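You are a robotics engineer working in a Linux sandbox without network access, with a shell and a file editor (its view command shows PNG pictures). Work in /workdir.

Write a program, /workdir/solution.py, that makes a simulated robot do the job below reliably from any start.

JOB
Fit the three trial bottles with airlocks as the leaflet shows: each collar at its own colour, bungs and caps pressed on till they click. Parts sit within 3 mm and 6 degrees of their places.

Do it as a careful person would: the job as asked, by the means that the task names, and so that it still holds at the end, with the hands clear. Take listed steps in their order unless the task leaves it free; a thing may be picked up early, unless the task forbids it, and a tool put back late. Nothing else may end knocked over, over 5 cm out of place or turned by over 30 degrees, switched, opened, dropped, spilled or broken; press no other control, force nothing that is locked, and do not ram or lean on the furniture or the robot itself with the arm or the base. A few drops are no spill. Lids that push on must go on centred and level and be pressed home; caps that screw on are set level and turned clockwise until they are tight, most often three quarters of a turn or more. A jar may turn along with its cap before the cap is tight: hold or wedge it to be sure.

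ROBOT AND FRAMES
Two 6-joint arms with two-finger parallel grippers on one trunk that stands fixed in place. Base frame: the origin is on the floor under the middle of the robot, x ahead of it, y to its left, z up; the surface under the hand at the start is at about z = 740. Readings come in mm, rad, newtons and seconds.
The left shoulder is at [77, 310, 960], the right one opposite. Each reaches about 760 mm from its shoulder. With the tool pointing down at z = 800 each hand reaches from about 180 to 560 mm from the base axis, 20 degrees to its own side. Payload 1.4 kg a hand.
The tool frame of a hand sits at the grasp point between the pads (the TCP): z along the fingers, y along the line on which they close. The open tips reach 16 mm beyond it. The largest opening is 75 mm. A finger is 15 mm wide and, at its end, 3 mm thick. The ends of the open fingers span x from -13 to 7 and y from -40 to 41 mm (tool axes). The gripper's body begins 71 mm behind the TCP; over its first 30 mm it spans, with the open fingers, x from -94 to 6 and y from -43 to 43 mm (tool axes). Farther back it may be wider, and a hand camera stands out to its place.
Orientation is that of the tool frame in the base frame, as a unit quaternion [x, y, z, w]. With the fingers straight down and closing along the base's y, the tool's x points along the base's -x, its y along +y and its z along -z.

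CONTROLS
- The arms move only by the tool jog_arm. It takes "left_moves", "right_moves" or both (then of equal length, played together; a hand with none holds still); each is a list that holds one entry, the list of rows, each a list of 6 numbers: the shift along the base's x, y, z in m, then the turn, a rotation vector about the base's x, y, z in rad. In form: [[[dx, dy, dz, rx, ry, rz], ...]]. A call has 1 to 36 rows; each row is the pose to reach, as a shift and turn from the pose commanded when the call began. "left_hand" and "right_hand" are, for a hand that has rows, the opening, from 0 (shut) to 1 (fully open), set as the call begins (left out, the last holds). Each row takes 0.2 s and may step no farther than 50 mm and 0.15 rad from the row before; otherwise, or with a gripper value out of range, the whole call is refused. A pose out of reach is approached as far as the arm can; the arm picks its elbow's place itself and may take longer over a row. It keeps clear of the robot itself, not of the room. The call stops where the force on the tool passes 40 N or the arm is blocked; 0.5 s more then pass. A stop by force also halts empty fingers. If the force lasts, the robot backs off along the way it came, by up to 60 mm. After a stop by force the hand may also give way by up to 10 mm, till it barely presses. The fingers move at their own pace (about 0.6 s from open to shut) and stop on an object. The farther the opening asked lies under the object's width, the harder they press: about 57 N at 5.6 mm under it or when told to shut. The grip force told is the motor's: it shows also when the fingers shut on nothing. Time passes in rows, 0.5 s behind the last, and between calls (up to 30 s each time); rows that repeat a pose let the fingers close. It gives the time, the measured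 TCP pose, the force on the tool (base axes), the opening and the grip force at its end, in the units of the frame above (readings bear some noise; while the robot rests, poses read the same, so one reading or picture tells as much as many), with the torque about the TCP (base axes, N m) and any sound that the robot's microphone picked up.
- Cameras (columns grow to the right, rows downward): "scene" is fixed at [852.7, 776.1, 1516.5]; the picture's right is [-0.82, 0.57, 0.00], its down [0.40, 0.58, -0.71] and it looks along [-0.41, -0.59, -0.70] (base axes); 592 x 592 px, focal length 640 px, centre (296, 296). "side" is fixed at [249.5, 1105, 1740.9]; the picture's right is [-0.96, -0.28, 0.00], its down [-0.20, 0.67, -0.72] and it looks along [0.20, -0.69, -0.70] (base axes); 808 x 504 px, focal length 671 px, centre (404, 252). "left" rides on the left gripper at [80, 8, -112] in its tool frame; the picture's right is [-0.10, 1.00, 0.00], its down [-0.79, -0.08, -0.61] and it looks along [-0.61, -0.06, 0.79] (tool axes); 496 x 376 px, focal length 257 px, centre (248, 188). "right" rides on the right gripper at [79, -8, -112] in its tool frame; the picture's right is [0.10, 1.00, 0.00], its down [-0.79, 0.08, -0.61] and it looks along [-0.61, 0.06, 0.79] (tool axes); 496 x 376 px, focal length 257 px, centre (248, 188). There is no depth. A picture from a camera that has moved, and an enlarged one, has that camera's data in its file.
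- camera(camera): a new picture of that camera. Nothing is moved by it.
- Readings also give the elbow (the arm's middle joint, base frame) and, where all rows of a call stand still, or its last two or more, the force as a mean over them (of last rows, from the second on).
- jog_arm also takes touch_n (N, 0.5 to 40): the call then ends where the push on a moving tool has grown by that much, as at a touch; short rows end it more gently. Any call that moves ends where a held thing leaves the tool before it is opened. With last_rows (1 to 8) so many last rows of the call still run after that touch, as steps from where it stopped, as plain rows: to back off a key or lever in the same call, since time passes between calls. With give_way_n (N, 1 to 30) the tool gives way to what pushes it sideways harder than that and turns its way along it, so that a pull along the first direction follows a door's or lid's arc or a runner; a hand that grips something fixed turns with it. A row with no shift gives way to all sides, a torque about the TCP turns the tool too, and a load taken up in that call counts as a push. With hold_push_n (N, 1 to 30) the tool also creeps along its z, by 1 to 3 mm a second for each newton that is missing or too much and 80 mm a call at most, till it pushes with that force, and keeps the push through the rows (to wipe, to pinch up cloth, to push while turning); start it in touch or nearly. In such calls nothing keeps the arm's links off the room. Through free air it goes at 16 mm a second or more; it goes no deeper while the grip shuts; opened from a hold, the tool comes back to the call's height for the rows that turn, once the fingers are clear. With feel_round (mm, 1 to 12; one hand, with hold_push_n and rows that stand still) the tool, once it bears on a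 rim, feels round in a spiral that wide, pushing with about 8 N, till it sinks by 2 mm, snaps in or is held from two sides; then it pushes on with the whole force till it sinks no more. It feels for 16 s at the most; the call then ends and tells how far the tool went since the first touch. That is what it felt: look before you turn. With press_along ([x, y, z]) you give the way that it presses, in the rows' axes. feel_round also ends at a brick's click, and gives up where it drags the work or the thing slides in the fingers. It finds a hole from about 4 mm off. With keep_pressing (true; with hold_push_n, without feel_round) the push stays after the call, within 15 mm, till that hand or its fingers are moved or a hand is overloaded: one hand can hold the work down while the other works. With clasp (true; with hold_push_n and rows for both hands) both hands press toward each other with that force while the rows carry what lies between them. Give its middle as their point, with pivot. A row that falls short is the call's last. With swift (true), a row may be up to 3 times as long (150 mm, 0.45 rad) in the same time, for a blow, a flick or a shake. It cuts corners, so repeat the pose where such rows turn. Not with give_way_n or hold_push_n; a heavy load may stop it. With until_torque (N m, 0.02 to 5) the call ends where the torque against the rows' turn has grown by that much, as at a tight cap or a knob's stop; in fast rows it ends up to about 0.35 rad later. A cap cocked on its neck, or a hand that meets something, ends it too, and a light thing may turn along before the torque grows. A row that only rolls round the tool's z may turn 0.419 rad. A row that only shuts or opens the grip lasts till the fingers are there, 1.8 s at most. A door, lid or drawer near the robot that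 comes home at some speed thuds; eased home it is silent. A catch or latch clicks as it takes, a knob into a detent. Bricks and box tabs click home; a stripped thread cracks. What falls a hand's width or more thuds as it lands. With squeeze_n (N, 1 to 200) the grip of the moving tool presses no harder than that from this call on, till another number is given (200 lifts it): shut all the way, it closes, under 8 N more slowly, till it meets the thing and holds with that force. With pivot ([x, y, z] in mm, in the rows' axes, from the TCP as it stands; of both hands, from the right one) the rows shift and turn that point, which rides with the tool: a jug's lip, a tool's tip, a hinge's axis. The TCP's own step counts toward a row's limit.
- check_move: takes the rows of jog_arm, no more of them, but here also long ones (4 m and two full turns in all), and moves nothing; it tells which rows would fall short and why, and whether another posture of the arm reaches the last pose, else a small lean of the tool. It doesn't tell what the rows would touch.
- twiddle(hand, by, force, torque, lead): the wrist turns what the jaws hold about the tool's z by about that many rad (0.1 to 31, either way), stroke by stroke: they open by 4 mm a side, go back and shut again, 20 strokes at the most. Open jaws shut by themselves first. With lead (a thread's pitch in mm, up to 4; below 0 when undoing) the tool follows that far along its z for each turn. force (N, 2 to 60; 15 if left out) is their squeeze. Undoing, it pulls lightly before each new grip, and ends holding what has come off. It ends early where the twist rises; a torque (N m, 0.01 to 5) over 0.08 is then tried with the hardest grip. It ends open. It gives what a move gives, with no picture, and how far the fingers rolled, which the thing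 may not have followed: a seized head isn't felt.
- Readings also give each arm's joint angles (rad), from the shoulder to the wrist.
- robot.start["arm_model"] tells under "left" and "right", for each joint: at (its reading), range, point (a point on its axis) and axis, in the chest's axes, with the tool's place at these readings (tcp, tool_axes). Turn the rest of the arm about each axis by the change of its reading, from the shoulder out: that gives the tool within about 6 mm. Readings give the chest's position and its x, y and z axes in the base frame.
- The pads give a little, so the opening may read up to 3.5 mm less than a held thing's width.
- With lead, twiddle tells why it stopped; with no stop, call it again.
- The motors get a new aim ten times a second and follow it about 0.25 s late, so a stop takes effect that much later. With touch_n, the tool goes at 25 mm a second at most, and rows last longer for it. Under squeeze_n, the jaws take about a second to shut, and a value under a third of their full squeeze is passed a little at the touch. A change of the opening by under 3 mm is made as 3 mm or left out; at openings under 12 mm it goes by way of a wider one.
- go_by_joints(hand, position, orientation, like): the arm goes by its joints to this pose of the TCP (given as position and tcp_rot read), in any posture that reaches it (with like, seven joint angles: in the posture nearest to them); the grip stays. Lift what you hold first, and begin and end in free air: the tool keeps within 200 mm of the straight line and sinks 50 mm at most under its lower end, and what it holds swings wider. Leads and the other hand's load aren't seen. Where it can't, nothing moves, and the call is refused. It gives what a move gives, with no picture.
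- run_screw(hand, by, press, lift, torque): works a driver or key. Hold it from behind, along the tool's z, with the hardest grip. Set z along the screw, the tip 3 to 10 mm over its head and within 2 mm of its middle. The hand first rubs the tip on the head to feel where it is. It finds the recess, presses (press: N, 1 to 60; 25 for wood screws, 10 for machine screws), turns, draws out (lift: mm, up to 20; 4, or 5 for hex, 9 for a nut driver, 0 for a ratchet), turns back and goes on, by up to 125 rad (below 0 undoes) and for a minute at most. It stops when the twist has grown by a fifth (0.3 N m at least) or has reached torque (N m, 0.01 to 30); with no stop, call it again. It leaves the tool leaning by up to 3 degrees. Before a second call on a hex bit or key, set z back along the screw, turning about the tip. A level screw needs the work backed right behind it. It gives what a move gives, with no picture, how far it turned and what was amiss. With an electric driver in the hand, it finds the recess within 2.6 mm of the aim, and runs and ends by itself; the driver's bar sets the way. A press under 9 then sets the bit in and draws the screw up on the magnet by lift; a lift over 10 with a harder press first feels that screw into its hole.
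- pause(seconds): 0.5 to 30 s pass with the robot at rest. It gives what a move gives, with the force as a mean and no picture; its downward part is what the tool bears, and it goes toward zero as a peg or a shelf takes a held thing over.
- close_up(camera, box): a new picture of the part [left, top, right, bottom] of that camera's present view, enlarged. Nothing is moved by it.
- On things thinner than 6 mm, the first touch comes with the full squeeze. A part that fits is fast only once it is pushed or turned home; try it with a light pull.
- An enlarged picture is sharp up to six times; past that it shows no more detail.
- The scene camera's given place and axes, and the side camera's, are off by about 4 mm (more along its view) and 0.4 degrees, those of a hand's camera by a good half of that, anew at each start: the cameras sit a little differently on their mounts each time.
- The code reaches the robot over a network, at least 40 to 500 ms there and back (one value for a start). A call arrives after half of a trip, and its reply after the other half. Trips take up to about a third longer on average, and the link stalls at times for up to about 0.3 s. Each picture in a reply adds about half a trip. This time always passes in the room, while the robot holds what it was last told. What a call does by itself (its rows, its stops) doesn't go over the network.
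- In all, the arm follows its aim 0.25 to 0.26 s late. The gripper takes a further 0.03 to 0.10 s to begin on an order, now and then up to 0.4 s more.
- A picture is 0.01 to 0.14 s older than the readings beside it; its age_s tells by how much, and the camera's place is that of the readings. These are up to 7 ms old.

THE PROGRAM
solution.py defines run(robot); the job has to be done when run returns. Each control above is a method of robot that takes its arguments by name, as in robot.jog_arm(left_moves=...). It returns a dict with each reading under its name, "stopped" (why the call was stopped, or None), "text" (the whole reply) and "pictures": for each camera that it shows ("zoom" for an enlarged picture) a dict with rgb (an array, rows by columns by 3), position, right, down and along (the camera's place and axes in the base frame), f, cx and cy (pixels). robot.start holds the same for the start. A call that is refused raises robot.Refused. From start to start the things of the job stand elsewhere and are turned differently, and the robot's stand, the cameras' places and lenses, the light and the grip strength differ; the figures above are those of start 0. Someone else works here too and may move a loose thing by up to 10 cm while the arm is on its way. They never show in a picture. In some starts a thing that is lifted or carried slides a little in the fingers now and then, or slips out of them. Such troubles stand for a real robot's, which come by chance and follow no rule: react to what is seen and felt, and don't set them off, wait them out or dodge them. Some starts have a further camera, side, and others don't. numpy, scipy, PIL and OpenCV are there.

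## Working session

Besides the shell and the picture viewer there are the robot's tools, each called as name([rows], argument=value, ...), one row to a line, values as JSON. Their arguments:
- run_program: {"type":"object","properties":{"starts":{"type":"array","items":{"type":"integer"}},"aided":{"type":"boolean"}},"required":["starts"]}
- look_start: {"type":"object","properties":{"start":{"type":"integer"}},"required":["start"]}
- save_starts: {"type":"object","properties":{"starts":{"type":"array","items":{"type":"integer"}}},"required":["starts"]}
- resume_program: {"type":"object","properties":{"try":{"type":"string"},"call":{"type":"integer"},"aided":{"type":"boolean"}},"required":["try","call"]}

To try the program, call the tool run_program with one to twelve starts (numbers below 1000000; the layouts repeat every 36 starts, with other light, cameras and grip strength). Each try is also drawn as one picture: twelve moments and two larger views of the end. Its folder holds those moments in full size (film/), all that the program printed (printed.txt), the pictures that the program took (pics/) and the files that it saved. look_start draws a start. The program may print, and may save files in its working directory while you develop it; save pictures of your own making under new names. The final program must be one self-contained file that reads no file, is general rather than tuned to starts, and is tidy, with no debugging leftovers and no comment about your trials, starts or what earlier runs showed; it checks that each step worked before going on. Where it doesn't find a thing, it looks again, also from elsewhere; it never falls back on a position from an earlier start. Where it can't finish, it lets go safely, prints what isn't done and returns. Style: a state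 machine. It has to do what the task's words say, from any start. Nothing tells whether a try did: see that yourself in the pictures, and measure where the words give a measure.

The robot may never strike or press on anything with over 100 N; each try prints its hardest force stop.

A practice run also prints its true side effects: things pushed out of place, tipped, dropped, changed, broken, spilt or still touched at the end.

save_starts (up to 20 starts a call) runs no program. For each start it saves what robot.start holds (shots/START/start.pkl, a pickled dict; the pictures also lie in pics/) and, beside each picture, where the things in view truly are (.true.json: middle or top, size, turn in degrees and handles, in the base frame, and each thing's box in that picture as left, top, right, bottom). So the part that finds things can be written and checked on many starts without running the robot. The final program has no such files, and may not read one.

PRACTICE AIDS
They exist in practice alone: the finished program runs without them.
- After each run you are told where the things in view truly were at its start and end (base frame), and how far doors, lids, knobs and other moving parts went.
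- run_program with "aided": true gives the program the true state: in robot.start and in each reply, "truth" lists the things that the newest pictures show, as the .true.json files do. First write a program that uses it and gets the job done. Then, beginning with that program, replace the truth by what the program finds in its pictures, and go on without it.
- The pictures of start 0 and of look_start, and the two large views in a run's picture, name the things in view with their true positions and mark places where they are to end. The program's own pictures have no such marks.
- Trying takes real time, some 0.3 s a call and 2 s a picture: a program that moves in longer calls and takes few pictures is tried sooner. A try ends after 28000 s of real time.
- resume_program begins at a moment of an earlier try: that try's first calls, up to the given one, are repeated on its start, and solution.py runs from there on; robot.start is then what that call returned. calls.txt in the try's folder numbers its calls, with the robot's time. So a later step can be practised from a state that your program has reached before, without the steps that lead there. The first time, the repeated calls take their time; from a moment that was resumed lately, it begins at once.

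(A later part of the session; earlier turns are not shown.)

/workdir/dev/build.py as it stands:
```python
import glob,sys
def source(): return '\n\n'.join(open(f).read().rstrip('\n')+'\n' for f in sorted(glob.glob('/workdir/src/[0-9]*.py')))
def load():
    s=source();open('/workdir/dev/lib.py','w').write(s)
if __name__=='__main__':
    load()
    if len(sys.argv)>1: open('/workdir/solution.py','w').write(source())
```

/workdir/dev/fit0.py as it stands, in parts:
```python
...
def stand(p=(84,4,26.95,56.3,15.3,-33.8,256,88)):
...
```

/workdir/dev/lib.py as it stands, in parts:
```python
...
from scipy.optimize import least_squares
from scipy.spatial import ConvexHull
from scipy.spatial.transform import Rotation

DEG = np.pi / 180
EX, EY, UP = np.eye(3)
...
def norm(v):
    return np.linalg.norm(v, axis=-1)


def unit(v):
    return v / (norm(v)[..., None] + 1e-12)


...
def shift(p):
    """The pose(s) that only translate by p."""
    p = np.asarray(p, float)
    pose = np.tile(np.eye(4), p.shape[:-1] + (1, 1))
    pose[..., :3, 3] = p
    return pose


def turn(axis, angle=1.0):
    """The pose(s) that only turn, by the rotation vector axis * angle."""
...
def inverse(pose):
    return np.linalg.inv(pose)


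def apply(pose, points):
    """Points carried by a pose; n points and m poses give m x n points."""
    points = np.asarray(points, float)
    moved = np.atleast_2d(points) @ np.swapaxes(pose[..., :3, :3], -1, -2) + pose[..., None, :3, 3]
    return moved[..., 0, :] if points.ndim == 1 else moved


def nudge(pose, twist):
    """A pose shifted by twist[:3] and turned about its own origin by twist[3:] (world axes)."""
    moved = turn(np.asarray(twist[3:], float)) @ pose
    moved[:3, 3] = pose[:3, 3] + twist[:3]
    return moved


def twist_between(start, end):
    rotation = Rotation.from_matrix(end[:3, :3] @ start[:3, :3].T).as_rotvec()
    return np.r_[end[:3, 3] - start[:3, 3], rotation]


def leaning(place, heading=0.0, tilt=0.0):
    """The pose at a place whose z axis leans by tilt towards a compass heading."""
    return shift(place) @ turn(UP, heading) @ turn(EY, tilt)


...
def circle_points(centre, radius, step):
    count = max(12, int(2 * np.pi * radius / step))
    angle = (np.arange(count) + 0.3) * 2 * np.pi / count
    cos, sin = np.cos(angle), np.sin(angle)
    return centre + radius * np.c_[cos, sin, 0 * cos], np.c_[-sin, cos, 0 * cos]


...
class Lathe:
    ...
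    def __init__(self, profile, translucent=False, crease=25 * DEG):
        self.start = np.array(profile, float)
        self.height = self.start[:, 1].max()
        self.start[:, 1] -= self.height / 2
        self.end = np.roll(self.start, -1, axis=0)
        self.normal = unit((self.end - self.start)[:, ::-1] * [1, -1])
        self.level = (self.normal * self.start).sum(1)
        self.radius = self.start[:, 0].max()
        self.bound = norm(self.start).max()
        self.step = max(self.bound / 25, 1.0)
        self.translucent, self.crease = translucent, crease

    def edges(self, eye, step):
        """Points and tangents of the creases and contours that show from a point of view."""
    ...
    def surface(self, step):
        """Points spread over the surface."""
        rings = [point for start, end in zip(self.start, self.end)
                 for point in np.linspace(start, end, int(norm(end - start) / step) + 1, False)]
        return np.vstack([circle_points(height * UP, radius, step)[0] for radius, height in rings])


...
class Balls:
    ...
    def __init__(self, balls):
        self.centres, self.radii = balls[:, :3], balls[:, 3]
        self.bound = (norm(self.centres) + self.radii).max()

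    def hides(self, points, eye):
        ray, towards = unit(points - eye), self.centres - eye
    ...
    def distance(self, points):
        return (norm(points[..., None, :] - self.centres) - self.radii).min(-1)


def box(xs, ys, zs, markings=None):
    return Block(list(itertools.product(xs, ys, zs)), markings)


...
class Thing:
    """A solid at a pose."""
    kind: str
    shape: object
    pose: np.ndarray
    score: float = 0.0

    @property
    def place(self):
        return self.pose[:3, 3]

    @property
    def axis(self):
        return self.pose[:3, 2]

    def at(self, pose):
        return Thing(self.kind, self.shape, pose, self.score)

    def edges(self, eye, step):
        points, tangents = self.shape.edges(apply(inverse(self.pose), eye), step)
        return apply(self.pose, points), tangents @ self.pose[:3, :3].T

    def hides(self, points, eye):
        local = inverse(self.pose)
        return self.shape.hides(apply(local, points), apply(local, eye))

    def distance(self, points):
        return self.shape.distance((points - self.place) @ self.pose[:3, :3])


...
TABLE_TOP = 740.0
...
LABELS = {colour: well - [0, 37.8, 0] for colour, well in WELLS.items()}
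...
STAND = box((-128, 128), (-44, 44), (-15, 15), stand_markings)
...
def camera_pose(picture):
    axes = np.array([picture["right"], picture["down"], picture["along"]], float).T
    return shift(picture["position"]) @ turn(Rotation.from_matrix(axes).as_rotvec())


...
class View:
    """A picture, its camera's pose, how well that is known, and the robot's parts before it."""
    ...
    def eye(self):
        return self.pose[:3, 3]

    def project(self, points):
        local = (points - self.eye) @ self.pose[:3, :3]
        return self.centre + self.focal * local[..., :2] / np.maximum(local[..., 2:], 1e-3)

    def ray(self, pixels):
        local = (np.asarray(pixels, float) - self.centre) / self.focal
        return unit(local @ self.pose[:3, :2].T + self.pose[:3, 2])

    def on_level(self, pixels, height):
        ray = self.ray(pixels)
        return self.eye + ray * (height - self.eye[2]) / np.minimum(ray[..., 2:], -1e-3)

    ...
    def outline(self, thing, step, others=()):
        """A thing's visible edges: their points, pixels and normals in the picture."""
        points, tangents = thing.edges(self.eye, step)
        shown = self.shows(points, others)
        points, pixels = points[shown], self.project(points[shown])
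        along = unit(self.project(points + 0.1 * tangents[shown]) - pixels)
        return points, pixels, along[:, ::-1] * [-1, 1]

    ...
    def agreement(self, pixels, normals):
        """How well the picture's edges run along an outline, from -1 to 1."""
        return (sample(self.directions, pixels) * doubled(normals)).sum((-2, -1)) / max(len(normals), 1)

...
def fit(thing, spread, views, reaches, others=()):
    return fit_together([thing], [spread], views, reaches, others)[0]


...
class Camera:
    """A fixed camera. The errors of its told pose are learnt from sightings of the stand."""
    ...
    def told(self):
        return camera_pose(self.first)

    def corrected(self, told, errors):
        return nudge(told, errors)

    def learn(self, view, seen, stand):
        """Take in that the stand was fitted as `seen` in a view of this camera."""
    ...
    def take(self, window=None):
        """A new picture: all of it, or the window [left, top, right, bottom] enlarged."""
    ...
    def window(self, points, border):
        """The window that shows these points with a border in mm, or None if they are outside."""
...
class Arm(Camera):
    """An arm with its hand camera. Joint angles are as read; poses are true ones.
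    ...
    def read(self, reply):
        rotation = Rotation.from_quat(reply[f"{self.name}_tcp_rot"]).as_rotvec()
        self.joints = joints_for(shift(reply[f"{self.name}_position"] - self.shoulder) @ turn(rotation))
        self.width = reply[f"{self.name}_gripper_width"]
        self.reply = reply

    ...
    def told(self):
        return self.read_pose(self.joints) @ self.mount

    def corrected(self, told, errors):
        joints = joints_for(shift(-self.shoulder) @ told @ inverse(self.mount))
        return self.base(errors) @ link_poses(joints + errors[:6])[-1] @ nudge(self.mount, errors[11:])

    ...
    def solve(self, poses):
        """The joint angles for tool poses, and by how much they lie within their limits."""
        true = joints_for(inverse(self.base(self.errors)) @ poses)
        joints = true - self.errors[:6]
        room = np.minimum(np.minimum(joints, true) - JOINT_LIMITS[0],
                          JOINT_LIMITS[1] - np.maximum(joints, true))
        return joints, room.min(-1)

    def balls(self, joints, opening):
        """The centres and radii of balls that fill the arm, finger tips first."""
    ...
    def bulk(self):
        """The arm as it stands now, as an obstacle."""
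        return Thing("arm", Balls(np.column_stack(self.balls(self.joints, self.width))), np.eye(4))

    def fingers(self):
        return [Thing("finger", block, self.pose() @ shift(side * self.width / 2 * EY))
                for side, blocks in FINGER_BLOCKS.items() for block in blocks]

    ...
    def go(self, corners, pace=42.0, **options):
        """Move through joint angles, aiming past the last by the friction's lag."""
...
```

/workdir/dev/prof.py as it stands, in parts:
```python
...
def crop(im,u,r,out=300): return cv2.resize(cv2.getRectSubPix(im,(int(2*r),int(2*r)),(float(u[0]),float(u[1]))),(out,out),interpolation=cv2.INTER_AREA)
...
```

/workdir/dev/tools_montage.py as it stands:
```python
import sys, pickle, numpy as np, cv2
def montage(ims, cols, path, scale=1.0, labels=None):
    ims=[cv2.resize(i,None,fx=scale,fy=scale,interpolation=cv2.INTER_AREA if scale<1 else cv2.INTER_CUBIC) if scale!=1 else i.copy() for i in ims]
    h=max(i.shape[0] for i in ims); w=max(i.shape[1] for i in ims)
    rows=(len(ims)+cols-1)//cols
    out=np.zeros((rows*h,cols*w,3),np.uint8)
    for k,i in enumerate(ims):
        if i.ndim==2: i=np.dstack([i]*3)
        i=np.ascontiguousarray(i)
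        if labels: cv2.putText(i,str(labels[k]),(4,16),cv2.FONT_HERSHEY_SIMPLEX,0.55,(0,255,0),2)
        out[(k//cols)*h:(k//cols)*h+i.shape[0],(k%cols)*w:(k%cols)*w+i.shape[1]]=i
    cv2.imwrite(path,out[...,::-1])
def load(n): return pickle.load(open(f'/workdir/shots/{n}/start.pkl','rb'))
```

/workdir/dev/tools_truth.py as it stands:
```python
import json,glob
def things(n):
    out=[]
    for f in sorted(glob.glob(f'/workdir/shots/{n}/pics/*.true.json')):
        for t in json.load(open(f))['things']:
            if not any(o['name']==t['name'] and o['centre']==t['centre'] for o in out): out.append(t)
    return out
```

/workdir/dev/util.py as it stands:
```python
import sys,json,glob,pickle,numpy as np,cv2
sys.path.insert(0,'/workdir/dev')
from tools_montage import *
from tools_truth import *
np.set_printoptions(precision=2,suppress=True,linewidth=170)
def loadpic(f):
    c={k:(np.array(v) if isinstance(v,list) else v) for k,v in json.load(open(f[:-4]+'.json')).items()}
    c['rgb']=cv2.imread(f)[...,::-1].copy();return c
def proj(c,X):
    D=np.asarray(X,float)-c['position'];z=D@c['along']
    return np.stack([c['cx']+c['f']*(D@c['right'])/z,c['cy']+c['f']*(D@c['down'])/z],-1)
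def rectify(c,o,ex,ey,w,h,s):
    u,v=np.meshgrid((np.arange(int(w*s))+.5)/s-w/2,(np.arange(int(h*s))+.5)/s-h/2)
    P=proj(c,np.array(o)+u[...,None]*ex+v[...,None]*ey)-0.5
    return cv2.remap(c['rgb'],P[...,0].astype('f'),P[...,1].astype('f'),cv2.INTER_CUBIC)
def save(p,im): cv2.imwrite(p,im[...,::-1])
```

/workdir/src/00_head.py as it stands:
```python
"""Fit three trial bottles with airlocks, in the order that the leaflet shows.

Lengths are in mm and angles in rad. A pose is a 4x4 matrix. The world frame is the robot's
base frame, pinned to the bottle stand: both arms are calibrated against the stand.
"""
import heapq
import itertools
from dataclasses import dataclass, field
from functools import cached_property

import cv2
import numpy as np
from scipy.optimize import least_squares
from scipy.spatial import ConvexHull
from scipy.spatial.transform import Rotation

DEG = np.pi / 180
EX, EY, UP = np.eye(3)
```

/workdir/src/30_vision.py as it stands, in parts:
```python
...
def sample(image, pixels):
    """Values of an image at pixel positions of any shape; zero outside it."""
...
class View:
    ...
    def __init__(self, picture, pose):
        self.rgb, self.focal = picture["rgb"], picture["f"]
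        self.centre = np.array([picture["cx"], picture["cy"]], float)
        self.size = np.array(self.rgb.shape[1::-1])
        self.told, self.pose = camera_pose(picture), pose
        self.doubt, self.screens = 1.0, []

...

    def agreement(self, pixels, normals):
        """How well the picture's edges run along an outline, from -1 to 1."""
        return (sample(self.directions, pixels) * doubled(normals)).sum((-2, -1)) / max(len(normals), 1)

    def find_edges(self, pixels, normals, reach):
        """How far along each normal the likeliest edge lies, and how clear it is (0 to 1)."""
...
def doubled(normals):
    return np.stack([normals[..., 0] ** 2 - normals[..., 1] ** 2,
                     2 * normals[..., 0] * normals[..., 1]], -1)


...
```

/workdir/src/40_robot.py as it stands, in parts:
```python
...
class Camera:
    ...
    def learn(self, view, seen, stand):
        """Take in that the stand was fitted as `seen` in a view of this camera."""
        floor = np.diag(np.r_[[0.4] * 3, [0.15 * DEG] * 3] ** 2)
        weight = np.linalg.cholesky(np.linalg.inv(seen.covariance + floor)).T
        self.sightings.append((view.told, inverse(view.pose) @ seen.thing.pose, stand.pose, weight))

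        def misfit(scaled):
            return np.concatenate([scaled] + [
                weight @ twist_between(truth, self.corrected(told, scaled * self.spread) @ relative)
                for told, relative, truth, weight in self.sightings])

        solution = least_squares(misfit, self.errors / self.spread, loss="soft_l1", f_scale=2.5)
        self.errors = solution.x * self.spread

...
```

```bash
cd /workdir; cat >> src/20_shapes.py <<'E'

TRUNK = [Thing("trunk", box((-80, 178), (-430, 430), (818, 872)), np.eye(4)),
         Thing("trunk", box((-85, -5), (-40, 40), (870, 1700)), np.eye(4))]
TABLE = Thing("table", box((100, 1100), (-700, 1400), (-40, 0)), shift(TABLE_TOP * UP))
E
python3 - <<'E'
s=open('/workdir/src/10_geometry.py').read()
s=s.replace('''        self.step = max(self.bound / 25, 1.0)
''','''        self.step = max(self.bound / 25, 1.0)
        self.corners = np.vstack([circle_points(height * UP, self.radius, 4)[0]
                                  for height in (-self.height / 2, self.height / 2)])
''')
s=s.replace('''        self.bound = (norm(self.centres) + self.radii).max()
''','''        self.bound = (norm(self.centres) + self.radii).max()
        self.corners = np.vstack([self.centres - balls[:, 3:], self.centres + balls[:, 3:]])
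''')
s=s.replace('''    def at(self, pose):''','''    @property
    def corners(self):
        return apply(self.pose, self.shape.corners)

    def at(self, pose):''')
s+='''

def clearance(centres, radii, obstacles, enough=30.0):
    """For each set of balls, its least distance from the obstacles, counted up to `enough`."""
    flat, reach = centres.reshape(-1, 3), np.broadcast_to(radii, centres.shape[:-1]).ravel()
    gaps = np.full(len(flat), enough)
    lows, highs = (flat - reach[:, None] - enough).T, (flat + reach[:, None] + enough).T
    for thing in obstacles:
        corners, near = thing.corners, np.arange(len(flat))
        for k in (2, 1, 0):
            near = near[(lows[k, near] < corners[:, k].max()) & (highs[k, near] > corners[:, k].min())]
        if len(near):
            gaps[near] = np.minimum(gaps[near], thing.distance(flat[near]) - reach[near])
    return gaps.reshape(centres.shape[:-1]).min(-1, initial=enough)
'''
s=s.replace('''        return (norm(points[..., None, :] - self.centres) - self.radii).min(-1)''','''        return (cdist(points, self.centres) - self.radii).min(-1)''')
open('/workdir/src/10_geometry.py','w').write(s)
s=open('/workdir/src/00_head.py').read()
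s=s.replace("from scipy.spatial import ConvexHull\n","from scipy.sparse.csgraph import dijkstra\nfrom scipy.spatial import ConvexHull\nfrom scipy.spatial.distance import cdist\n")
open('/workdir/src/00_head.py','w').write(s)
E
cat > src/50_finding.py <<'E'
# ---------------------------------------------------------------------------------------------
# Finding things
# ---------------------------------------------------------------------------------------------

def coloured(view, colour):
    """The mask of the pixels that have one of the named colours."""
    hue, saturation, value = view.hsv
    middle, width, palest, darkest = {
        "red": (1, 11, 0.42, 95), "yellow": (50, 11, 0.55, 95), "green": (140, 35, 0.28, 65),
        "blue": (218, 20, 0.42, 60)}[colour]
    return (abs((hue - middle + 180) % 360 - 180) < width) & (saturation > palest) & (value > darkest)


def blobs(mask, closing, least):
    """The middles and areas of a mask's patches, largest first, with small gaps closed."""
    kernel = np.ones((int(closing) | 1,) * 2)
    _, _, stats, middles = cv2.connectedComponentsWithStats(
        cv2.morphologyEx(mask.astype(np.uint8), cv2.MORPH_CLOSE, kernel))
    order = [i for i in 1 + np.argsort(-stats[1:, 4]) if stats[i, 4] >= least]
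    return middles[order] + 0.5, stats[order, 4]


def stand_guesses(view, doubt):
    """Poses of the stand that put two of its labels on patches of their colours."""
    height = TABLE_TOP + 30
    scale = view.scale(view.on_level(view.size / 2, height))
    rays = {colour: view.ray(blobs(coloured(view, colour), 6 * scale, 130 * scale ** 2)[0][:6])
            for colour in LABELS}
    leans = np.arange(-(doubt // (2.5 * DEG)), doubt / (2.5 * DEG) + 0.01) * 2.5 * DEG
    for one, other in itertools.combinations(LABELS, 2):
        for first, second, x, y in itertools.product(rays[one], rays[other], leans, leans):
            up = unit(np.array([x, y, 1]))
            first, second = first / -(first @ up), second / -(second @ up)
            depth = norm(LABELS[other] - LABELS[one]) / norm(second - first)
            place, along = view.eye + depth * first, unit(second - first)
            if abs(place[2] - height) < 0.12 * depth:
                pose = shift(place)
                pose[:3, :3] = np.c_[along, np.cross(up, along), up]
                yield Thing("stand", STAND, pose @ shift(-LABELS[one]))


def find_stand(view, doubt=0.0):
    """The stand as this view shows it, whose camera may lean by `doubt`; or None."""
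    guesses = sorted(stand_guesses(view, doubt),
                     key=lambda guess: -view.agreement(*view.outline(guess, 8)[1:]))
    fits = [fit(guess, (10, 3 * DEG), [view], (2.5, 2.5, 2, 1.5, 1.5, 1, 1)) for guess in guesses[:6]]
    best = max(fits, key=lambda seen: seen.match * seen.seen, default=None)
    return best if best and best.match > 0.45 and best.seen > 600 else None
E
cat > src/60_planning.py <<'E'
# ---------------------------------------------------------------------------------------------
# Planning: viewpoints, paths, grasps and routes
# ---------------------------------------------------------------------------------------------

JOINT_LEVERS = np.array([450, 420, 330, 230, 170, 110])
SIGHT = turn(EY, -14 * DEG)
RANDOM = np.random.default_rng(0)


def travel(start, end):
    """A measure in mm of how far the arm moves between two sets of joint angles."""
    return norm((end - start) * JOINT_LEVERS)


def viewpoints(arm, place, distances, slants):
    """Joint angles from which the hand's camera sees a place in front of the fingers."""
    headings, rolls = np.arange(16) * np.pi / 8, np.arange(12) * np.pi / 6
    distance, slant, heading, roll = np.reshape(np.meshgrid(distances, slants, headings, rolls), (4, -1))
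    sights = leaning(place, heading, np.pi - slant) @ turn(UP, roll) @ shift(-distance[:, None] * UP)
    joints, room = arm.solve(sights @ inverse(shift(arm.mount[:3, 3]) @ SIGHT))
    return joints[room > 0.05]


class Space:
    """The free space of an arm among obstacles, with the fingers' opening and a held thing."""

    def __init__(self, arm, obstacles, opening, held=None):
        self.arm, self.obstacles, self.opening = arm, obstacles, opening
        self.load = np.zeros((0, 3)) if held is None else apply(held.pose, held.shape.surface(9))

    def gaps(self, joints, enough=30.0):
        centres, radii = self.arm.balls(joints, self.opening)
        centres = np.concatenate([centres, apply(self.arm.pose(joints), self.load)], -2)
        return clearance(centres, np.r_[radii, np.ones(len(self.load))], self.obstacles, enough)

    def free(self, start, end, margin):
        """Whether the straight way keeps the margin, or near a tighter end about as much as it."""
        length = travel(start, end)
        far = np.linspace(0, length, int(length / 14) + 3)
        gaps = self.gaps(start + far[:, None] / max(length, 1e-6) * (end - start))
        needed = np.minimum(gaps[0] + 0.15 * far, gaps[-1] + 0.15 * (length - far)) - 1
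        return (gaps >= np.minimum(needed, margin)).all()

    def detours(self, ends, count):
        """Clear waypoints: above and behind the ends, and at random round about them."""
        poses = self.arm.pose(ends)
        raised = [shift(up * UP) @ poses @ shift(-back * UP)
                  for up, back in ((50, 0), (110, 0), (180, 0), (0, 60), (60, 60), (130, 80))]
        joints, room = self.arm.solve(np.concatenate(raised))
        mixed = ends[0] + RANDOM.uniform(-0.1, 1.1, (count, 6)) * (ends[1] - ends[0])
        mixed += RANDOM.normal([0, -0.35, 0, 0.2, 0, 0], [0.25, 0.25, 0.35, 0.35, 0.25, 0.3], (count, 6))
        joints = np.vstack([joints[room > 0], mixed[self.arm.solve(self.arm.pose(mixed))[1] > 0.03]])
        return joints[self.gaps(joints) > 22]

    def path(self, start, end, margin=20.0):
        """The corners of a short free way, or None."""
        if self.free(start, end, margin):
            return [end]
        for count in (30, 120):
            nodes = np.vstack([start, end, self.detours(np.array([start, end]), count)])
            lengths, checked = travel(nodes[:, None], nodes) + 60, set()
            for _ in range(150):
                total, before = dijkstra(lengths, indices=1, return_predecessors=True)
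                if not np.isfinite(total[0]):
                    break
                way = [0]
                while way[-1] != 1:
                    way.append(before[way[-1]])
                for a, b in zip(way, way[1:]):
                    if (a, b) not in checked and not self.free(nodes[a], nodes[b], margin):
                        lengths[a, b] = lengths[b, a] = np.inf
                        break
                    checked.add((a, b))
                else:
                    return list(nodes[way[1:]])
        return None
E
cat > dev/collect.py <<'E'
from lib import *
import pickle,time
np.set_printoptions(precision=2,suppress=True,linewidth=170)
def run(robot):
    out=open('out.txt','w');P=lambda *a:print(*a,file=out,flush=True)
    arms={h:Arm(robot,h) for h in('left','right')};cams=[Camera(robot,c) for c in('scene','side') if c in robot.start['pictures']]
    obst=TRUNK+[Thing('blanket',box((100,1000),(-700,1400),(700,865)),np.eye(4)),Thing('far',box((640,1000),(-200,700),(700,1150)),np.eye(4))]
    other=lambda a:arms['left' if a.name=='right' else 'right']
    def move(a,q):
        t=time.process_time();w=Space(a,obst+[other(a).bulk()],75).path(a.joints,q)
        if w is None: P('no path');return False
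        t=time.process_time()-t;a.go(w);e=twist_between(a.pose(q),a.pose());P('  move',len(w),'%.2fs'%t,e[:3],a.reply['stopped'],a.reply['clock']);return True
    park=lambda a:move(a,np.array([a.side*1.0,-.2,1.75,1.2,0,0]))
    def screens(v,a=None): v.screens=[b.bulk() for b in arms.values() if b is not a]+(a.fingers() if a else [])+TRUNK;return v
    for a in arms.values(): park(a)
    data=[];stand=None
    for c in cams:
        v=screens(c.take());data.append(('full',c.name,v));F=find_stand(v)
        if F is None: P(c.name,'no stand');continue
        w=screens(c.take(c.window(F.thing.corners,15)));w.doubt=.01;F2=fit(F.thing,(10,3*DEG),[w],(2.5,2,1.5,1,1));data.append(('stand',c.name,w))
        if stand is None:
            p=w.on_level(w.project(apply(F2.thing.pose,15*UP)),770)-15*UP;stand=F2.thing.at(leaning(p,np.arctan2(F2.thing.pose[1,0],F2.thing.pose[0,0])))
        c.learn(w,F2,stand);P(c.name,F.match,F2.match,F2.thing.place,F2.thing.axis,stand.place,c.errors/c.spread)
    for a in arms.values():
        Q=viewpoints(a,stand.place,(270,340,420),np.radians([10,25,40,52]));Q=Q[Space(a,obst+[other(a).bulk()],75).gaps(Q)>25]
        C=a.pose(Q)@a.mount;loc=apply(inverse(C),stand.corners);px=loc[...,:2]/loc[...,2:]*257+[248,188]
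        vis=((px[...,1]>8)&(px[...,1]<150)).sum(1);P(a.name,len(Q),np.bincount(vis));done=[]
        for i in range(7):
            if not done: k=np.argmin(travel(a.joints,Q)/300-vis)
            else: k=np.argmax(np.min([norm((Q-q)*[1,1,1,1,1.3,.6]) for q in done],0)*(vis>=min(4,vis.max())))
            done.append(Q[k])
            if not move(a,Q[k]): continue
            t=time.process_time();v=screens(a.take(a.window(stand.corners,15 if a.sightings else 60)),a);v.doubt=.01
            F=find_stand(v,8*DEG if not a.sightings else 2.6*DEG);data.append(('stand',a.name,v))
            if F is None: P('not found',np.degrees(Q[k]));continue
            a.learn(v,F,stand);P(np.degrees(Q[k]).round(),'%.2f %d'%(F.match,F.seen),twist_between(stand.pose,F.thing.pose)*[1,1,1,57.3,57.3,57.3],'%.1fs'%(time.process_time()-t))
        P('errors',a.errors/a.spread)
        for x in (330,500,660):
            p=np.array([x,stand.place[1]+a.side*300,745.]);Q=viewpoints(a,p,(380,),np.radians([5,15,25,35]));Q=Q[Space(a,obst+[other(a).bulk()],75).gaps(Q)>25]
            C=a.pose(Q)@a.mount;k=np.argmin(abs(C[:,0,0])*3+norm(C[:,:2,3]-p[:2])/400+travel(a.joints,Q)/3000)
            if move(a,Q[k]):
                for l in (0,149,298): data.append(('tile',a.name,screens(a.take([l,0,l+198,150]),a)))
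        park(a)
    for c in cams:
        for x,y in itertools.product((340,600),(-330,0,330)):
            w=c.window(np.array([[x+i,stand.place[1]+y+j,760] for i in(-140,140) for j in(-180,180)]),0)
            if w is not None: data.append(('tile',c.name,screens(c.take(w))))
    keep=[(k,n,dict(rgb=v.rgb,f=v.focal,cx=v.centre[0],cy=v.centre[1],position=v.told[:3,3],right=v.told[:3,0],down=v.told[:3,1],along=v.told[:3,2]),{**arms,**{c.name:c for c in cams}}[n].corrected(v.told,{**arms,**{c.name:c for c in cams}}[n].errors),v.screens[:-2]) for k,n,v in data]
    pickle.dump((keep,stand.pose,{n:(a.errors,a.sightings,a.mount) for n,a in arms.items()}),open('data.pkl','wb'))
E
cd dev; python3 build.py; cat > ../solution.py <<'E'
import sys; sys.path.insert(0,'/workdir/dev')
from collect import run
E
cat > t_stand.py <<'E'
from util import *
from lib import *
import time
for n in range(36):
    s=[t for t in things(n) if 'stand' in t['name']][0];o=str(n)
    for cam in('scene','side','right'):
        c=load(n)['pictures'][cam];v=View(c,camera_pose(c));t=time.time();F=find_stand(v,8*DEG*(cam=='right'))
        o+=' | %s %.1fs '%(cam,time.time()-t)+('none' if F is None else '%.2f %s %.1f'%(F.match,(F.thing.place-s['centre']).round(),np.degrees(np.arctan2(F.thing.pose[1,0],F.thing.pose[0,0]))-s['yaw']))
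    print(o)
E
python3 t_stand.py
```

```text
0 | scene 0.1s none | side 0.1s none | right 0.2s none
1 | scene 0.1s 0.75 [ 1. -6. -9.] 0.3 | side 0.1s none | right 0.0s none
2 | scene 0.1s 0.60 [  8. -12. -30.] 0.1 | side 0.1s none | right 0.1s 0.79 [-4. 14.  8.] 2.3
3 | scene 0.1s 0.84 [-5.  5. -6.] -0.6 | side 0.1s none | right 0.1s none
4 | scene 0.1s none | side 0.2s none | right 0.0s none
5 | scene 0.1s 0.82 [-10.   6.  -4.] 0.2 | side 0.1s none | right 0.0s none
6 | scene 0.1s none | side 0.1s none | right 0.1s none
7 | scene 0.1s 0.78 [ 13.  21. -34.] 1.0 | side 0.0s none | right 0.0s none
8 | scene 0.1s none | side 0.1s none | right 0.0s none
9 | scene 0.1s 0.74 [-1.  1. -9.] -0.4 | side 0.2s none | right 0.0s none
10 | scene 0.0s none | side 0.1s none | right 0.0s none
11 | scene 0.1s 0.76 [ -8.  23. -27.] 1.5 | side 0.1s none | right 0.0s none
12 | scene 0.1s 0.83 [  6.   5. -21.] -0.4 | side 0.1s 0.77 [  2. -13.  -7.] 0.2 | right 0.0s none
13 | scene 0.1s none | side 0.1s none | right 0.0s none
14 | scene 0.1s 0.70 [-2. 10.  2.] 0.1 | side 0.1s none | right 0.0s none
15 | scene 0.1s none | side 0.1s none | right 0.0s none
16 | scene 0.0s none | side 0.1s none | right 0.0s none
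17 | scene 0.1s none | side 0.1s 0.70 [  4. -16. -11.] 0.4 | right 0.0s none
18 | scene 0.1s 0.80 [ -3.  -4. -13.] -0.5 | side 0.1s 0.74 [ 25.  18. -34.] 2.6 | right 0.1s none
19 | scene 0.1s 0.68 [-6. -6.  1.] 0.5 | side 0.1s none | right 0.1s none
20 | scene 0.1s none | side 0.1s none | right 0.0s none
21 | scene 0.1s none | side 0.1s 0.48 [-14. -57. -74.] -0.3 | right 0.1s 0.79 [ -3.   7. -11.] 1.5
22 | scene 0.1s none | side 0.1s none | right 0.2s 0.73 [ -4.   4. -16.] -1.5
23 | scene 0.1s none | side 0.1s none | right 0.0s none
24 | scene 0.1s none | side 0.1s none | right 0.0s none
25 | scene 0.1s none | side 0.1s none | right 0.0s none
26 | scene 0.1s 0.80 [-21.  -6. -19.] -1.1 | side 0.1s 0.65 [ 21.   9. -50.] -0.6 | right 0.0s none
27 | scene 0.1s 0.54 [ 13. -14. -22.] 1.4 | side 0.1s none | right 0.0s none
28 | scene 0.1s none | side 0.1s none | right 0.1s 0.70 [-3. 16.  0.] 0.4
29 | scene 0.1s 0.77 [ 3. -2. 20.] 0.3 | side 0.0s none | right 0.0s none
30 | scene 0.1s none | side 0.1s none | right 0.0s none
31 | scene 0.1s none | side 0.1s none | right 0.0s none
32 | scene 0.1s none | side 0.1s none | right 0.1s none
33 | scene 0.1s 0.78 [-11.  11. -29.] 1.6 | side 0.1s 0.60 [ 18. -23. -26.] 1.6 | right 0.0s none
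34 | scene 0.1s 0.78 [  3. -20.  -9.] -1.1 | side 0.1s none | right 0.2s 0.54 [-10. -14.   1.] 0.5
35 | scene 0.1s 0.68 [ 0. -5. -5.] 0.3 | side 0.1s none | right 0.0s none
```

```bash
cd /workdir/dev; cat > t_stand2.py <<'E'
from util import *
from lib import *
from prof import crop
ims=[];L=[]
for n in (0,4,6,8,10,13,15,16,17,20,22,23,24,25,28,30,31,32):
    s=[t for t in things(n) if 'stand' in t['name']][0];S=leaning(s['centre'],s['yaw']*DEG)
    c=load(n)['pictures']['scene'];v=View(c,camera_pose(c));u=v.project(S[:3,3]);r=150*v.scale(S[:3,3])
    m=np.dstack([coloured(v,'red')|coloured(v,'yellow'),coloured(v,'green')|coloured(v,'yellow'),coloured(v,'blue')]).astype('uint8')*255
    ims+=[crop(v.rgb,u,r,230),crop(m,u,r,230)];L+=[f'{n} {v.scale(S[:3,3]):.2f}','']
montage(ims,6,'/workdir/tmp/a.png',1,L)
E
python3 t_stand2.py
```

```text
(no output)
```

View /workdir/tmp/a.png

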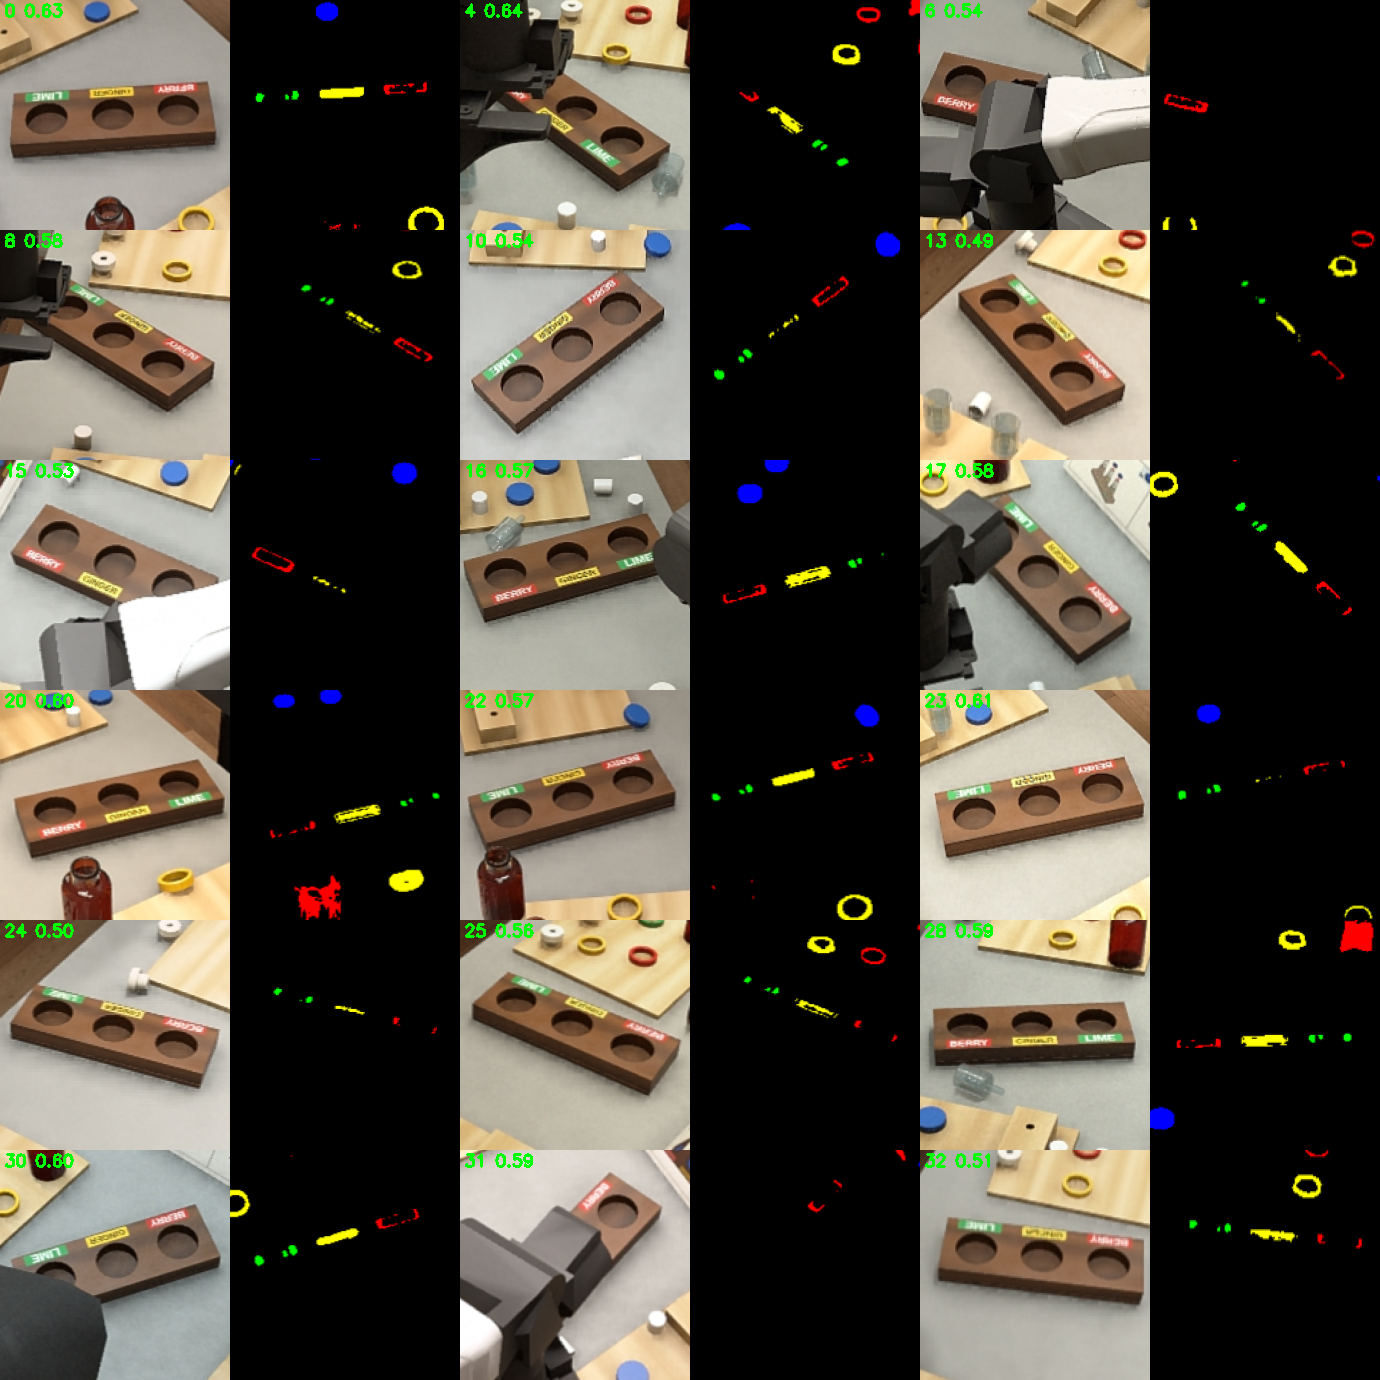

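```bash
cd /workdir; python3 - <<'E'
s=open('/workdir/src/30_vision.py').read()
s=s.replace('''    def agreement(self, pixels, normals):
        """How well the picture's edges run along an outline, from -1 to 1."""
        return (sample(self.directions, pixels) * doubled(normals)).sum((-2, -1)) / max(len(normals), 1)

''','''    def around(self, place, radius, scale):
        """The part of the view round a place, shrunk to at most `scale` pixels per mm."""
        middle, half = self.project(place), radius * self.scale(place)
        low = np.clip(middle - half, 0, self.size - 8).astype(int)
        high = np.clip(middle + half, low + 8, self.size).astype(int)
        factor = min(scale / self.scale(place), 1.0)
        rgb = cv2.resize(self.rgb[low[1]:high[1], low[0]:high[0]], None, fx=factor, fy=factor,
                         interpolation=cv2.INTER_AREA)
        cx, cy = (self.centre - low) * factor
        part = View({"rgb": rgb, "f": self.focal * factor, "cx": cx, "cy": cy}, self.pose)
        part.doubt, part.screens, part.faint = self.doubt, self.screens, self.faint
        return part

    def slide(self, thing, radius, others=()):
        """The thing slid across the line of sight to where its outline agrees best, and scored."""
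        scale = self.scale(thing.place)
        _, pixels, normals = self.outline(thing, 3 * thing.shape.step, others)
        steps = np.arange(-int(radius * scale), int(radius * scale) + 1)
        slides = np.stack(np.meshgrid(steps, steps), -1).reshape(-1, 1, 2)
        found = sample(self.directions, pixels + slides).reshape(len(slides), -1)
        scores = found @ doubled(normals).ravel().astype(np.float32) / (len(pixels) + 8)
        moved = shift(self.pose[:3, :2] @ slides[scores.argmax(), 0] / scale) @ thing.pose
        return Thing(thing.kind, thing.shape, moved, float(scores.max()))

''')
s=s.replace('''        self.told, self.pose = camera_pose(picture), pose
''','''        self.picture, self.pose = picture, pose
''')
open('/workdir/src/30_vision.py','w').write(s)
s=open('/workdir/src/40_robot.py').read()
s=s.replace("self.sightings.append((view.told, inverse(view.pose) @ seen.thing.pose, stand.pose, weight))","""self.sightings.append((camera_pose(view.picture), inverse(view.pose) @ seen.thing.pose,
                               stand.pose, weight))""")
open('/workdir/src/40_robot.py','w').write(s)
E
cat > src/50_finding.py <<'E'
# ---------------------------------------------------------------------------------------------
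# Finding things
# ---------------------------------------------------------------------------------------------

# Each colour's bounds in hue (degrees), saturation and value.
COLOURS = {
    "red label": ((-20, 13), (0.2, 1), (95, 256)), "yellow label": ((42, 65), (0.4, 1), (90, 256)),
    "green label": ((85, 175), (0.16, 1), (70, 256)), "brown": ((10, 34), (0.28, 0.8), (25, 170)),
    "wood": ((26, 50), (0.2, 0.58), (135, 256))}
PLAN_CELL, PLAN_CORNER, PLAN_SIZE = 3.0, np.array([0.0, -600.0]), (350, 540)


def coloured(view, colour):
    """The mask of the pixels that have a named colour."""
    hue, saturation, value = view.hsv
    hues, saturations, values = COLOURS[colour]
    return (((hue - hues[0]) % 360 < hues[1] - hues[0]) & (saturation >= saturations[0])
            & (saturation <= saturations[1]) & (value >= values[0]) & (value < values[1]))


def plan_guesses(views, level, patches, headings, count=3):
    """Poses on a level where a pattern of (colour, xs, ys, weight) patches matches best."""
    colours = sorted({patch[0] for patch in patches})
    cells = PLAN_CORNER + PLAN_CELL * np.stack(np.indices(PLAN_SIZE), -1)
    cells = np.dstack([cells, np.full(PLAN_SIZE, level)])
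    plan = np.zeros(PLAN_SIZE + (len(colours),), np.float32)
    for view in views:
        masks = np.dstack([coloured(view, colour) for colour in colours]).astype(np.float32)
        plan = np.maximum(plan, sample(masks, view.project(cells)).reshape(plan.shape))
    half = int(max(np.hypot(np.abs(xs).max(), np.abs(ys).max()) for _, xs, ys, _ in patches) / PLAN_CELL)
    pattern = np.zeros((2 * half + 1, 2 * half + 1, len(colours)), np.float32)
    for colour, xs, ys, weight in patches:
        rows, columns = (slice(*np.int32(np.round(np.array(ends) / PLAN_CELL + half + 0.5))) for ends in (xs, ys))
        patch = pattern[rows, columns, colours.index(colour)]
        patch += weight / patch.size
    guesses = []
    for heading in headings:
        turning = cv2.getRotationMatrix2D((half, half), heading / DEG, 1)
        scores = cv2.matchTemplate(plan, cv2.warpAffine(pattern, turning, pattern.shape[:2]), cv2.TM_CCORR)
        best = np.array(np.unravel_index(scores.argmax(), scores.shape))
        guesses.append((scores.max(), leaning(cells[tuple(best + half)], heading)))
    return [pose for _, pose in sorted(guesses, key=lambda guess: -guess[0])[:count]]


def best_fit(guesses, views, radius, spread, reaches, others=(), count=4):
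    """Slide each guess over the first view, fit the likeliest to all, and return the best."""
    coarse = views[0].around(guesses[0].place, guesses[0].shape.bound + 2 * radius, 0.7)
    slid = sorted((coarse.slide(guess, radius, others) for guess in guesses), key=lambda thing: -thing.score)
    return max((fit(thing, spread, views, reaches, others) for thing in slid[:count]),
               key=lambda seen: seen.match)


def find_stand(view, guess=None, lean=0.0, others=()):
    """The stand as a view shows it whose camera may lean by `lean`; or None."""
    if guess is None:
        patches = [("brown", (-126, 126), (-22, 42), 1.0)] + [
            (f"{colour} label", (x - 28, x + 28), (y - 8, y + 8), 1.0) for colour, (x, y, _) in LABELS.items()]
        top, = plan_guesses([view], TABLE_TOP + 30, patches, np.arange(0, 360, 4) * DEG, 1)
        guess = Thing("stand", STAND, top @ shift(-15 * UP))
    leans = np.linspace(-lean, lean, 1 + 2 * int(np.ceil(lean / (3.5 * DEG))))
    guesses = [guess.at(nudge(guess.pose, np.r_[farther * (guess.place - view.eye), x, y, heading]))
               for farther in (leans if lean else (-0.015, 0, 0.015)) for x in leans for y in leans
               for heading in np.array([-1.7, 0, 1.7]) * DEG]
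    seen = best_fit(guesses, [view], 9, (10, 3 * DEG), (3, 2.5, 2, 1.5, 1.5, 1, 1), others)
    return seen if seen.match > 0.5 and seen.seen > 600 else None
E
cd dev; python3 build.py; sed -i 's/find_stand(v,8\*DEG\*(cam==.right.))/find_stand(v,None,6*DEG*(cam=="right"))/' t_stand.py; python3 t_stand.py
```

```text
0 | scene 2.6s 0.71 [ 4.  3. -5.] 0.4 | side 2.6s 0.71 [ -2. -17. -21.] 1.2 | right 3.2s none
1 | scene 2.6s 0.75 [ 2.  0. -1.] 0.2 | side 2.9s none | right 3.2s none
2 | scene 2.7s 0.73 [20.  2.  3.] 0.2 | side 2.7s none | right 3.1s 0.80 [-3. 14.  8.] 2.3
3 | scene 2.6s 0.85 [-4. -0.  3.] -0.4 | side 2.6s 0.61 [ 4.  4. -4.] -0.0 | right 2.9s 0.54 [ 11.  12. -19.] 2.3
4 | scene 2.5s none | side 2.5s 0.76 [-4.  2. -2.] -0.1 | right 2.8s 0.68 [  3. -12. -11.] -2.4
5 | scene 2.6s 0.82 [-9.  4. -1.] 0.2 | side 2.6s none | right 3.1s 0.60 [ 26.  12. -28.] -6.4
6 | scene 2.7s none | side 2.6s 0.69 [  2.   2. -10.] -0.3 | right 3.1s 0.78 [-22.  11. -15.] 3.8
7 | scene 2.8s 0.79 [  8.  11. -20.] 0.7 | side 2.7s 0.69 [  6. -12. -20.] -0.1 | right 3.1s none
8 | scene 2.6s 0.72 [ -1.  23. -15.] 0.7 | side 2.6s none | right 3.0s 0.58 [12. 23. -8.] -0.2
9 | scene 2.7s 0.76 [ 1. -8.  0.] -0.5 | side 2.7s none | right 3.2s 0.77 [ 0. 17. 14.] 0.5
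10 | scene 2.7s 0.84 [  5.  -5. -17.] 0.0 | side 2.7s none | right 3.2s 0.72 [-30.  29.  20.] 4.6
11 | scene 2.7s 0.81 [ -4.  12. -14.] 0.7 | side 2.5s none | right 2.9s 0.61 [ -0. -10. -17.] -1.0
12 | scene 2.6s 0.83 [  3.  -1. -15.] -0.3 | side 2.6s 0.77 [ 3. -9. -3.] 0.3 | right 2.9s none
13 | scene 2.4s 0.83 [ -4.  15. -12.] -0.1 | side 2.5s 0.57 [ 13.  -4. -16.] -0.3 | right 2.7s 0.62 [26. 12. 18.] -3.6
14 | scene 2.5s 0.71 [0. 4. 7.] 0.1 | side 2.4s none | right 2.7s 0.84 [16.  8. 15.] -1.7
15 | scene 2.5s 0.56 [-0. -3.  4.] 0.1 | side 2.5s 0.75 [-6. -4. -7.] -0.5 | right 2.7s 0.60 [-12.   7.   5.] 4.2
16 | scene 2.5s 0.69 [  3. -19.  -4.] -0.4 | side 2.4s none | right 2.8s 0.70 [  9.  -8. -18.] -0.0
17 | scene 2.4s 0.65 [ 11.   2. -12.] -0.1 | side 2.4s 0.70 [  4. -13.  -9.] 0.4 | right 2.7s none
18 | scene 2.5s 0.80 [ -3.  -2. -11.] -0.5 | side 2.5s 0.79 [  8.   7. -14.] 1.0 | right 2.7s 0.52 [34. 12. 22.] -2.6
19 | scene 2.4s 0.69 [-5. -4.  3.] 0.5 | side 2.5s none | right 2.6s 0.60 [-11.   6.   1.] 1.4
20 | scene 2.3s 0.70 [-3.  9.  0.] -0.4 | side 2.6s none | right 2.9s 0.67 [ 29. -12. -18.] -2.4
21 | scene 2.5s 0.62 [ -4. -13. -15.] -0.1 | side 2.5s 0.83 [  4. -10.  -4.] -0.3 | right 3.0s 0.79 [ -3.   7. -11.] 1.5
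22 | scene 2.6s 0.71 [  1. -14. -10.] -0.3 | side 2.6s none | right 3.0s 0.73 [ -3.   6. -18.] -1.8
23 | scene 2.5s 0.70 [-4.  5. -0.] -0.7 | side 2.6s none | right 2.9s none
24 | scene 2.6s 0.66 [-2.  2. -4.] -0.2 | side 2.5s none | right 3.0s none
25 | scene 2.7s 0.69 [-4.  2.  3.] -0.1 | side 2.6s 0.72 [ 24. -23. -17.] 1.1 | right 2.9s 0.54 [ -7.  13. -25.] 0.0
26 | scene 2.6s 0.80 [-19.  -4. -15.] -1.0 | side 2.6s 0.81 [ 6.  0. -6.] -0.3 | right 3.0s 0.76 [ -4.   7. -15.] -2.4
27 | scene 2.6s 0.55 [ 11. -11. -17.] 1.2 | side 2.5s 0.84 [ 1.  8. -6.] 0.5 | right 2.9s 0.61 [ -1.   5. -12.] 2.0
28 | scene 2.6s 0.71 [-5.  5. -4.] 0.3 | side 2.6s none | right 3.0s 0.72 [-5. 13.  3.] 0.4
29 | scene 2.7s 0.77 [ 2. -1. 18.] 0.3 | side 2.6s none | right 3.0s 0.72 [-25. -10. -18.] 5.0
30 | scene 2.7s 0.60 [ 5.  1. -6.] 0.0 | side 2.6s 0.75 [-1. -2. -6.] 0.9 | right 2.9s 0.74 [28. 15. -9.] -0.4
31 | scene 2.6s none | side 2.6s none | right 2.9s none
32 | scene 2.6s 0.70 [8. 2. 8.] -0.2 | side 2.6s 0.57 [  1.  -5. -14.] 0.6 | right 3.2s 0.67 [-21.  31.   3.] 5.2
33 | scene 2.6s 0.80 [ -3.  -3. -16.] 0.8 | side 2.6s 0.61 [  8.  -9. -11.] 1.0 | right 2.9s 0.67 [-16.  -5.  -4.] 2.7
34 | scene 2.6s 0.78 [  3. -16.  -6.] -1.0 | side 2.6s 0.78 [ -5.  12. -10.] -1.4 | right 3.0s 0.82 [-2. -2. -2.] 0.5
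35 | scene 2.6s 0.69 [ 2. -3. -2.] 0.4 | side 2.5s none | right 2.8s 0.70 [  6.   6. -15.] -4.8
```

```bash
cd /workdir/dev; python3 - <<'E'
s=open('collect.py').read()
s=s.replace("F=find_stand(v,8*DEG if not a.sightings else 2.6*DEG)","F=find_stand(v,None,6*DEG) if not a.sightings else find_stand(v,stand) if len(a.sightings)>2 else find_stand(v,None,3*DEG)")
s=s.replace("dict(rgb=v.rgb,f=v.focal,cx=v.centre[0],cy=v.centre[1],position=v.told[:3,3],right=v.told[:3,0],down=v.told[:3,1],along=v.told[:3,2])","v.picture").replace("corrected(v.told","corrected(camera_pose(v.picture)")
s=s.replace("F2=fit(F.thing,(10,3*DEG),[w],(2.5,2,1.5,1,1));","F2=find_stand(w,F.thing);")
open('collect.py','w').write(s)
E
```

```text
(no output)
```

run_program(starts=[8])

```text
start 8: the program ran to its end; ended at 168 s after 74 calls; force stops 0; side effects: none; picture: runs/010_start8/film.png
truly, at the start (base frame, mm): trial bottle stand middle [430.0, 192.0, 755.0], turned 145.0 degrees; amber bottle middle [721.0, 587.0, 765.0], turned 107.0 degrees; red collar middle [480.0, 490.0, 755.0], turned -152.0 degrees; airlock body middle [583.0, -115.0, 785.0], turned -138.0 degrees; airlock bell middle [649.0, -92.0, 750.0], turned 101.0 degrees; amber bottle middle [691.0, 481.0, 766.0], turned 99.0 degrees; yellow collar middle [494.0, 362.0, 755.0], turned -91.0 degrees; airlock body middle [509.0, -143.0, 781.0], turned 156.0 degrees; airlock bell middle [433.0, -172.0, 763.0], turned 67.0 degrees; amber bottle middle [684.0, 329.0, 791.0], turned -162.0 degrees; green collar middle [553.0, 527.0, 755.0], turned -59.0 degrees; airlock body middle [459.0, -241.0, 771.0], turned 159.0 degrees; airlock bell middle [416.0, 11.0, 753.0], turned 175.0 degrees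; bung middle [416.0, 519.0, 762.0], turned -91.0 degrees; airlock cap middle [428.0, -45.0, 755.0], turned -90.0 degrees; bung middle [395.0, 442.0, 762.0], turned -43.0 degrees
truly, at the end (base frame, mm): trial bottle stand middle [430.0, 192.0, 755.0], turned 145.0 degrees; amber bottle middle [721.0, 587.0, 765.0], turned 107.0 degrees; red collar middle [480.0, 490.0, 755.0], turned -152.0 degrees; airlock body middle [583.0, -115.0, 785.0], turned -138.0 degrees; airlock bell middle [649.0, -92.0, 750.0], turned 101.0 degrees; amber bottle middle [691.0, 481.0, 766.0], turned 99.0 degrees; yellow collar middle [494.0, 362.0, 755.0], turned -91.0 degrees; airlock body middle [509.0, -143.0, 781.0], turned 156.0 degrees; airlock bell middle [433.0, -172.0, 763.0], turned 67.0 degrees; amber bottle middle [684.0, 329.0, 791.0], turned -162.0 degrees; green collar middle [553.0, 527.0, 755.0], turned -59.0 degrees; airlock body middle [459.0, -241.0, 771.0], turned 159.0 degrees; airlock bell middle [416.0, 11.0, 753.0], turned 175.0 degrees; bung middle [416.0, 519.0, 762.0], turned -91.0 degrees; airlock cap middle [428.0, -45.0, 755.0], turned -90.0 degrees; bung middle [395.0, 442.0, 762.0], turned -43.0 degrees
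```

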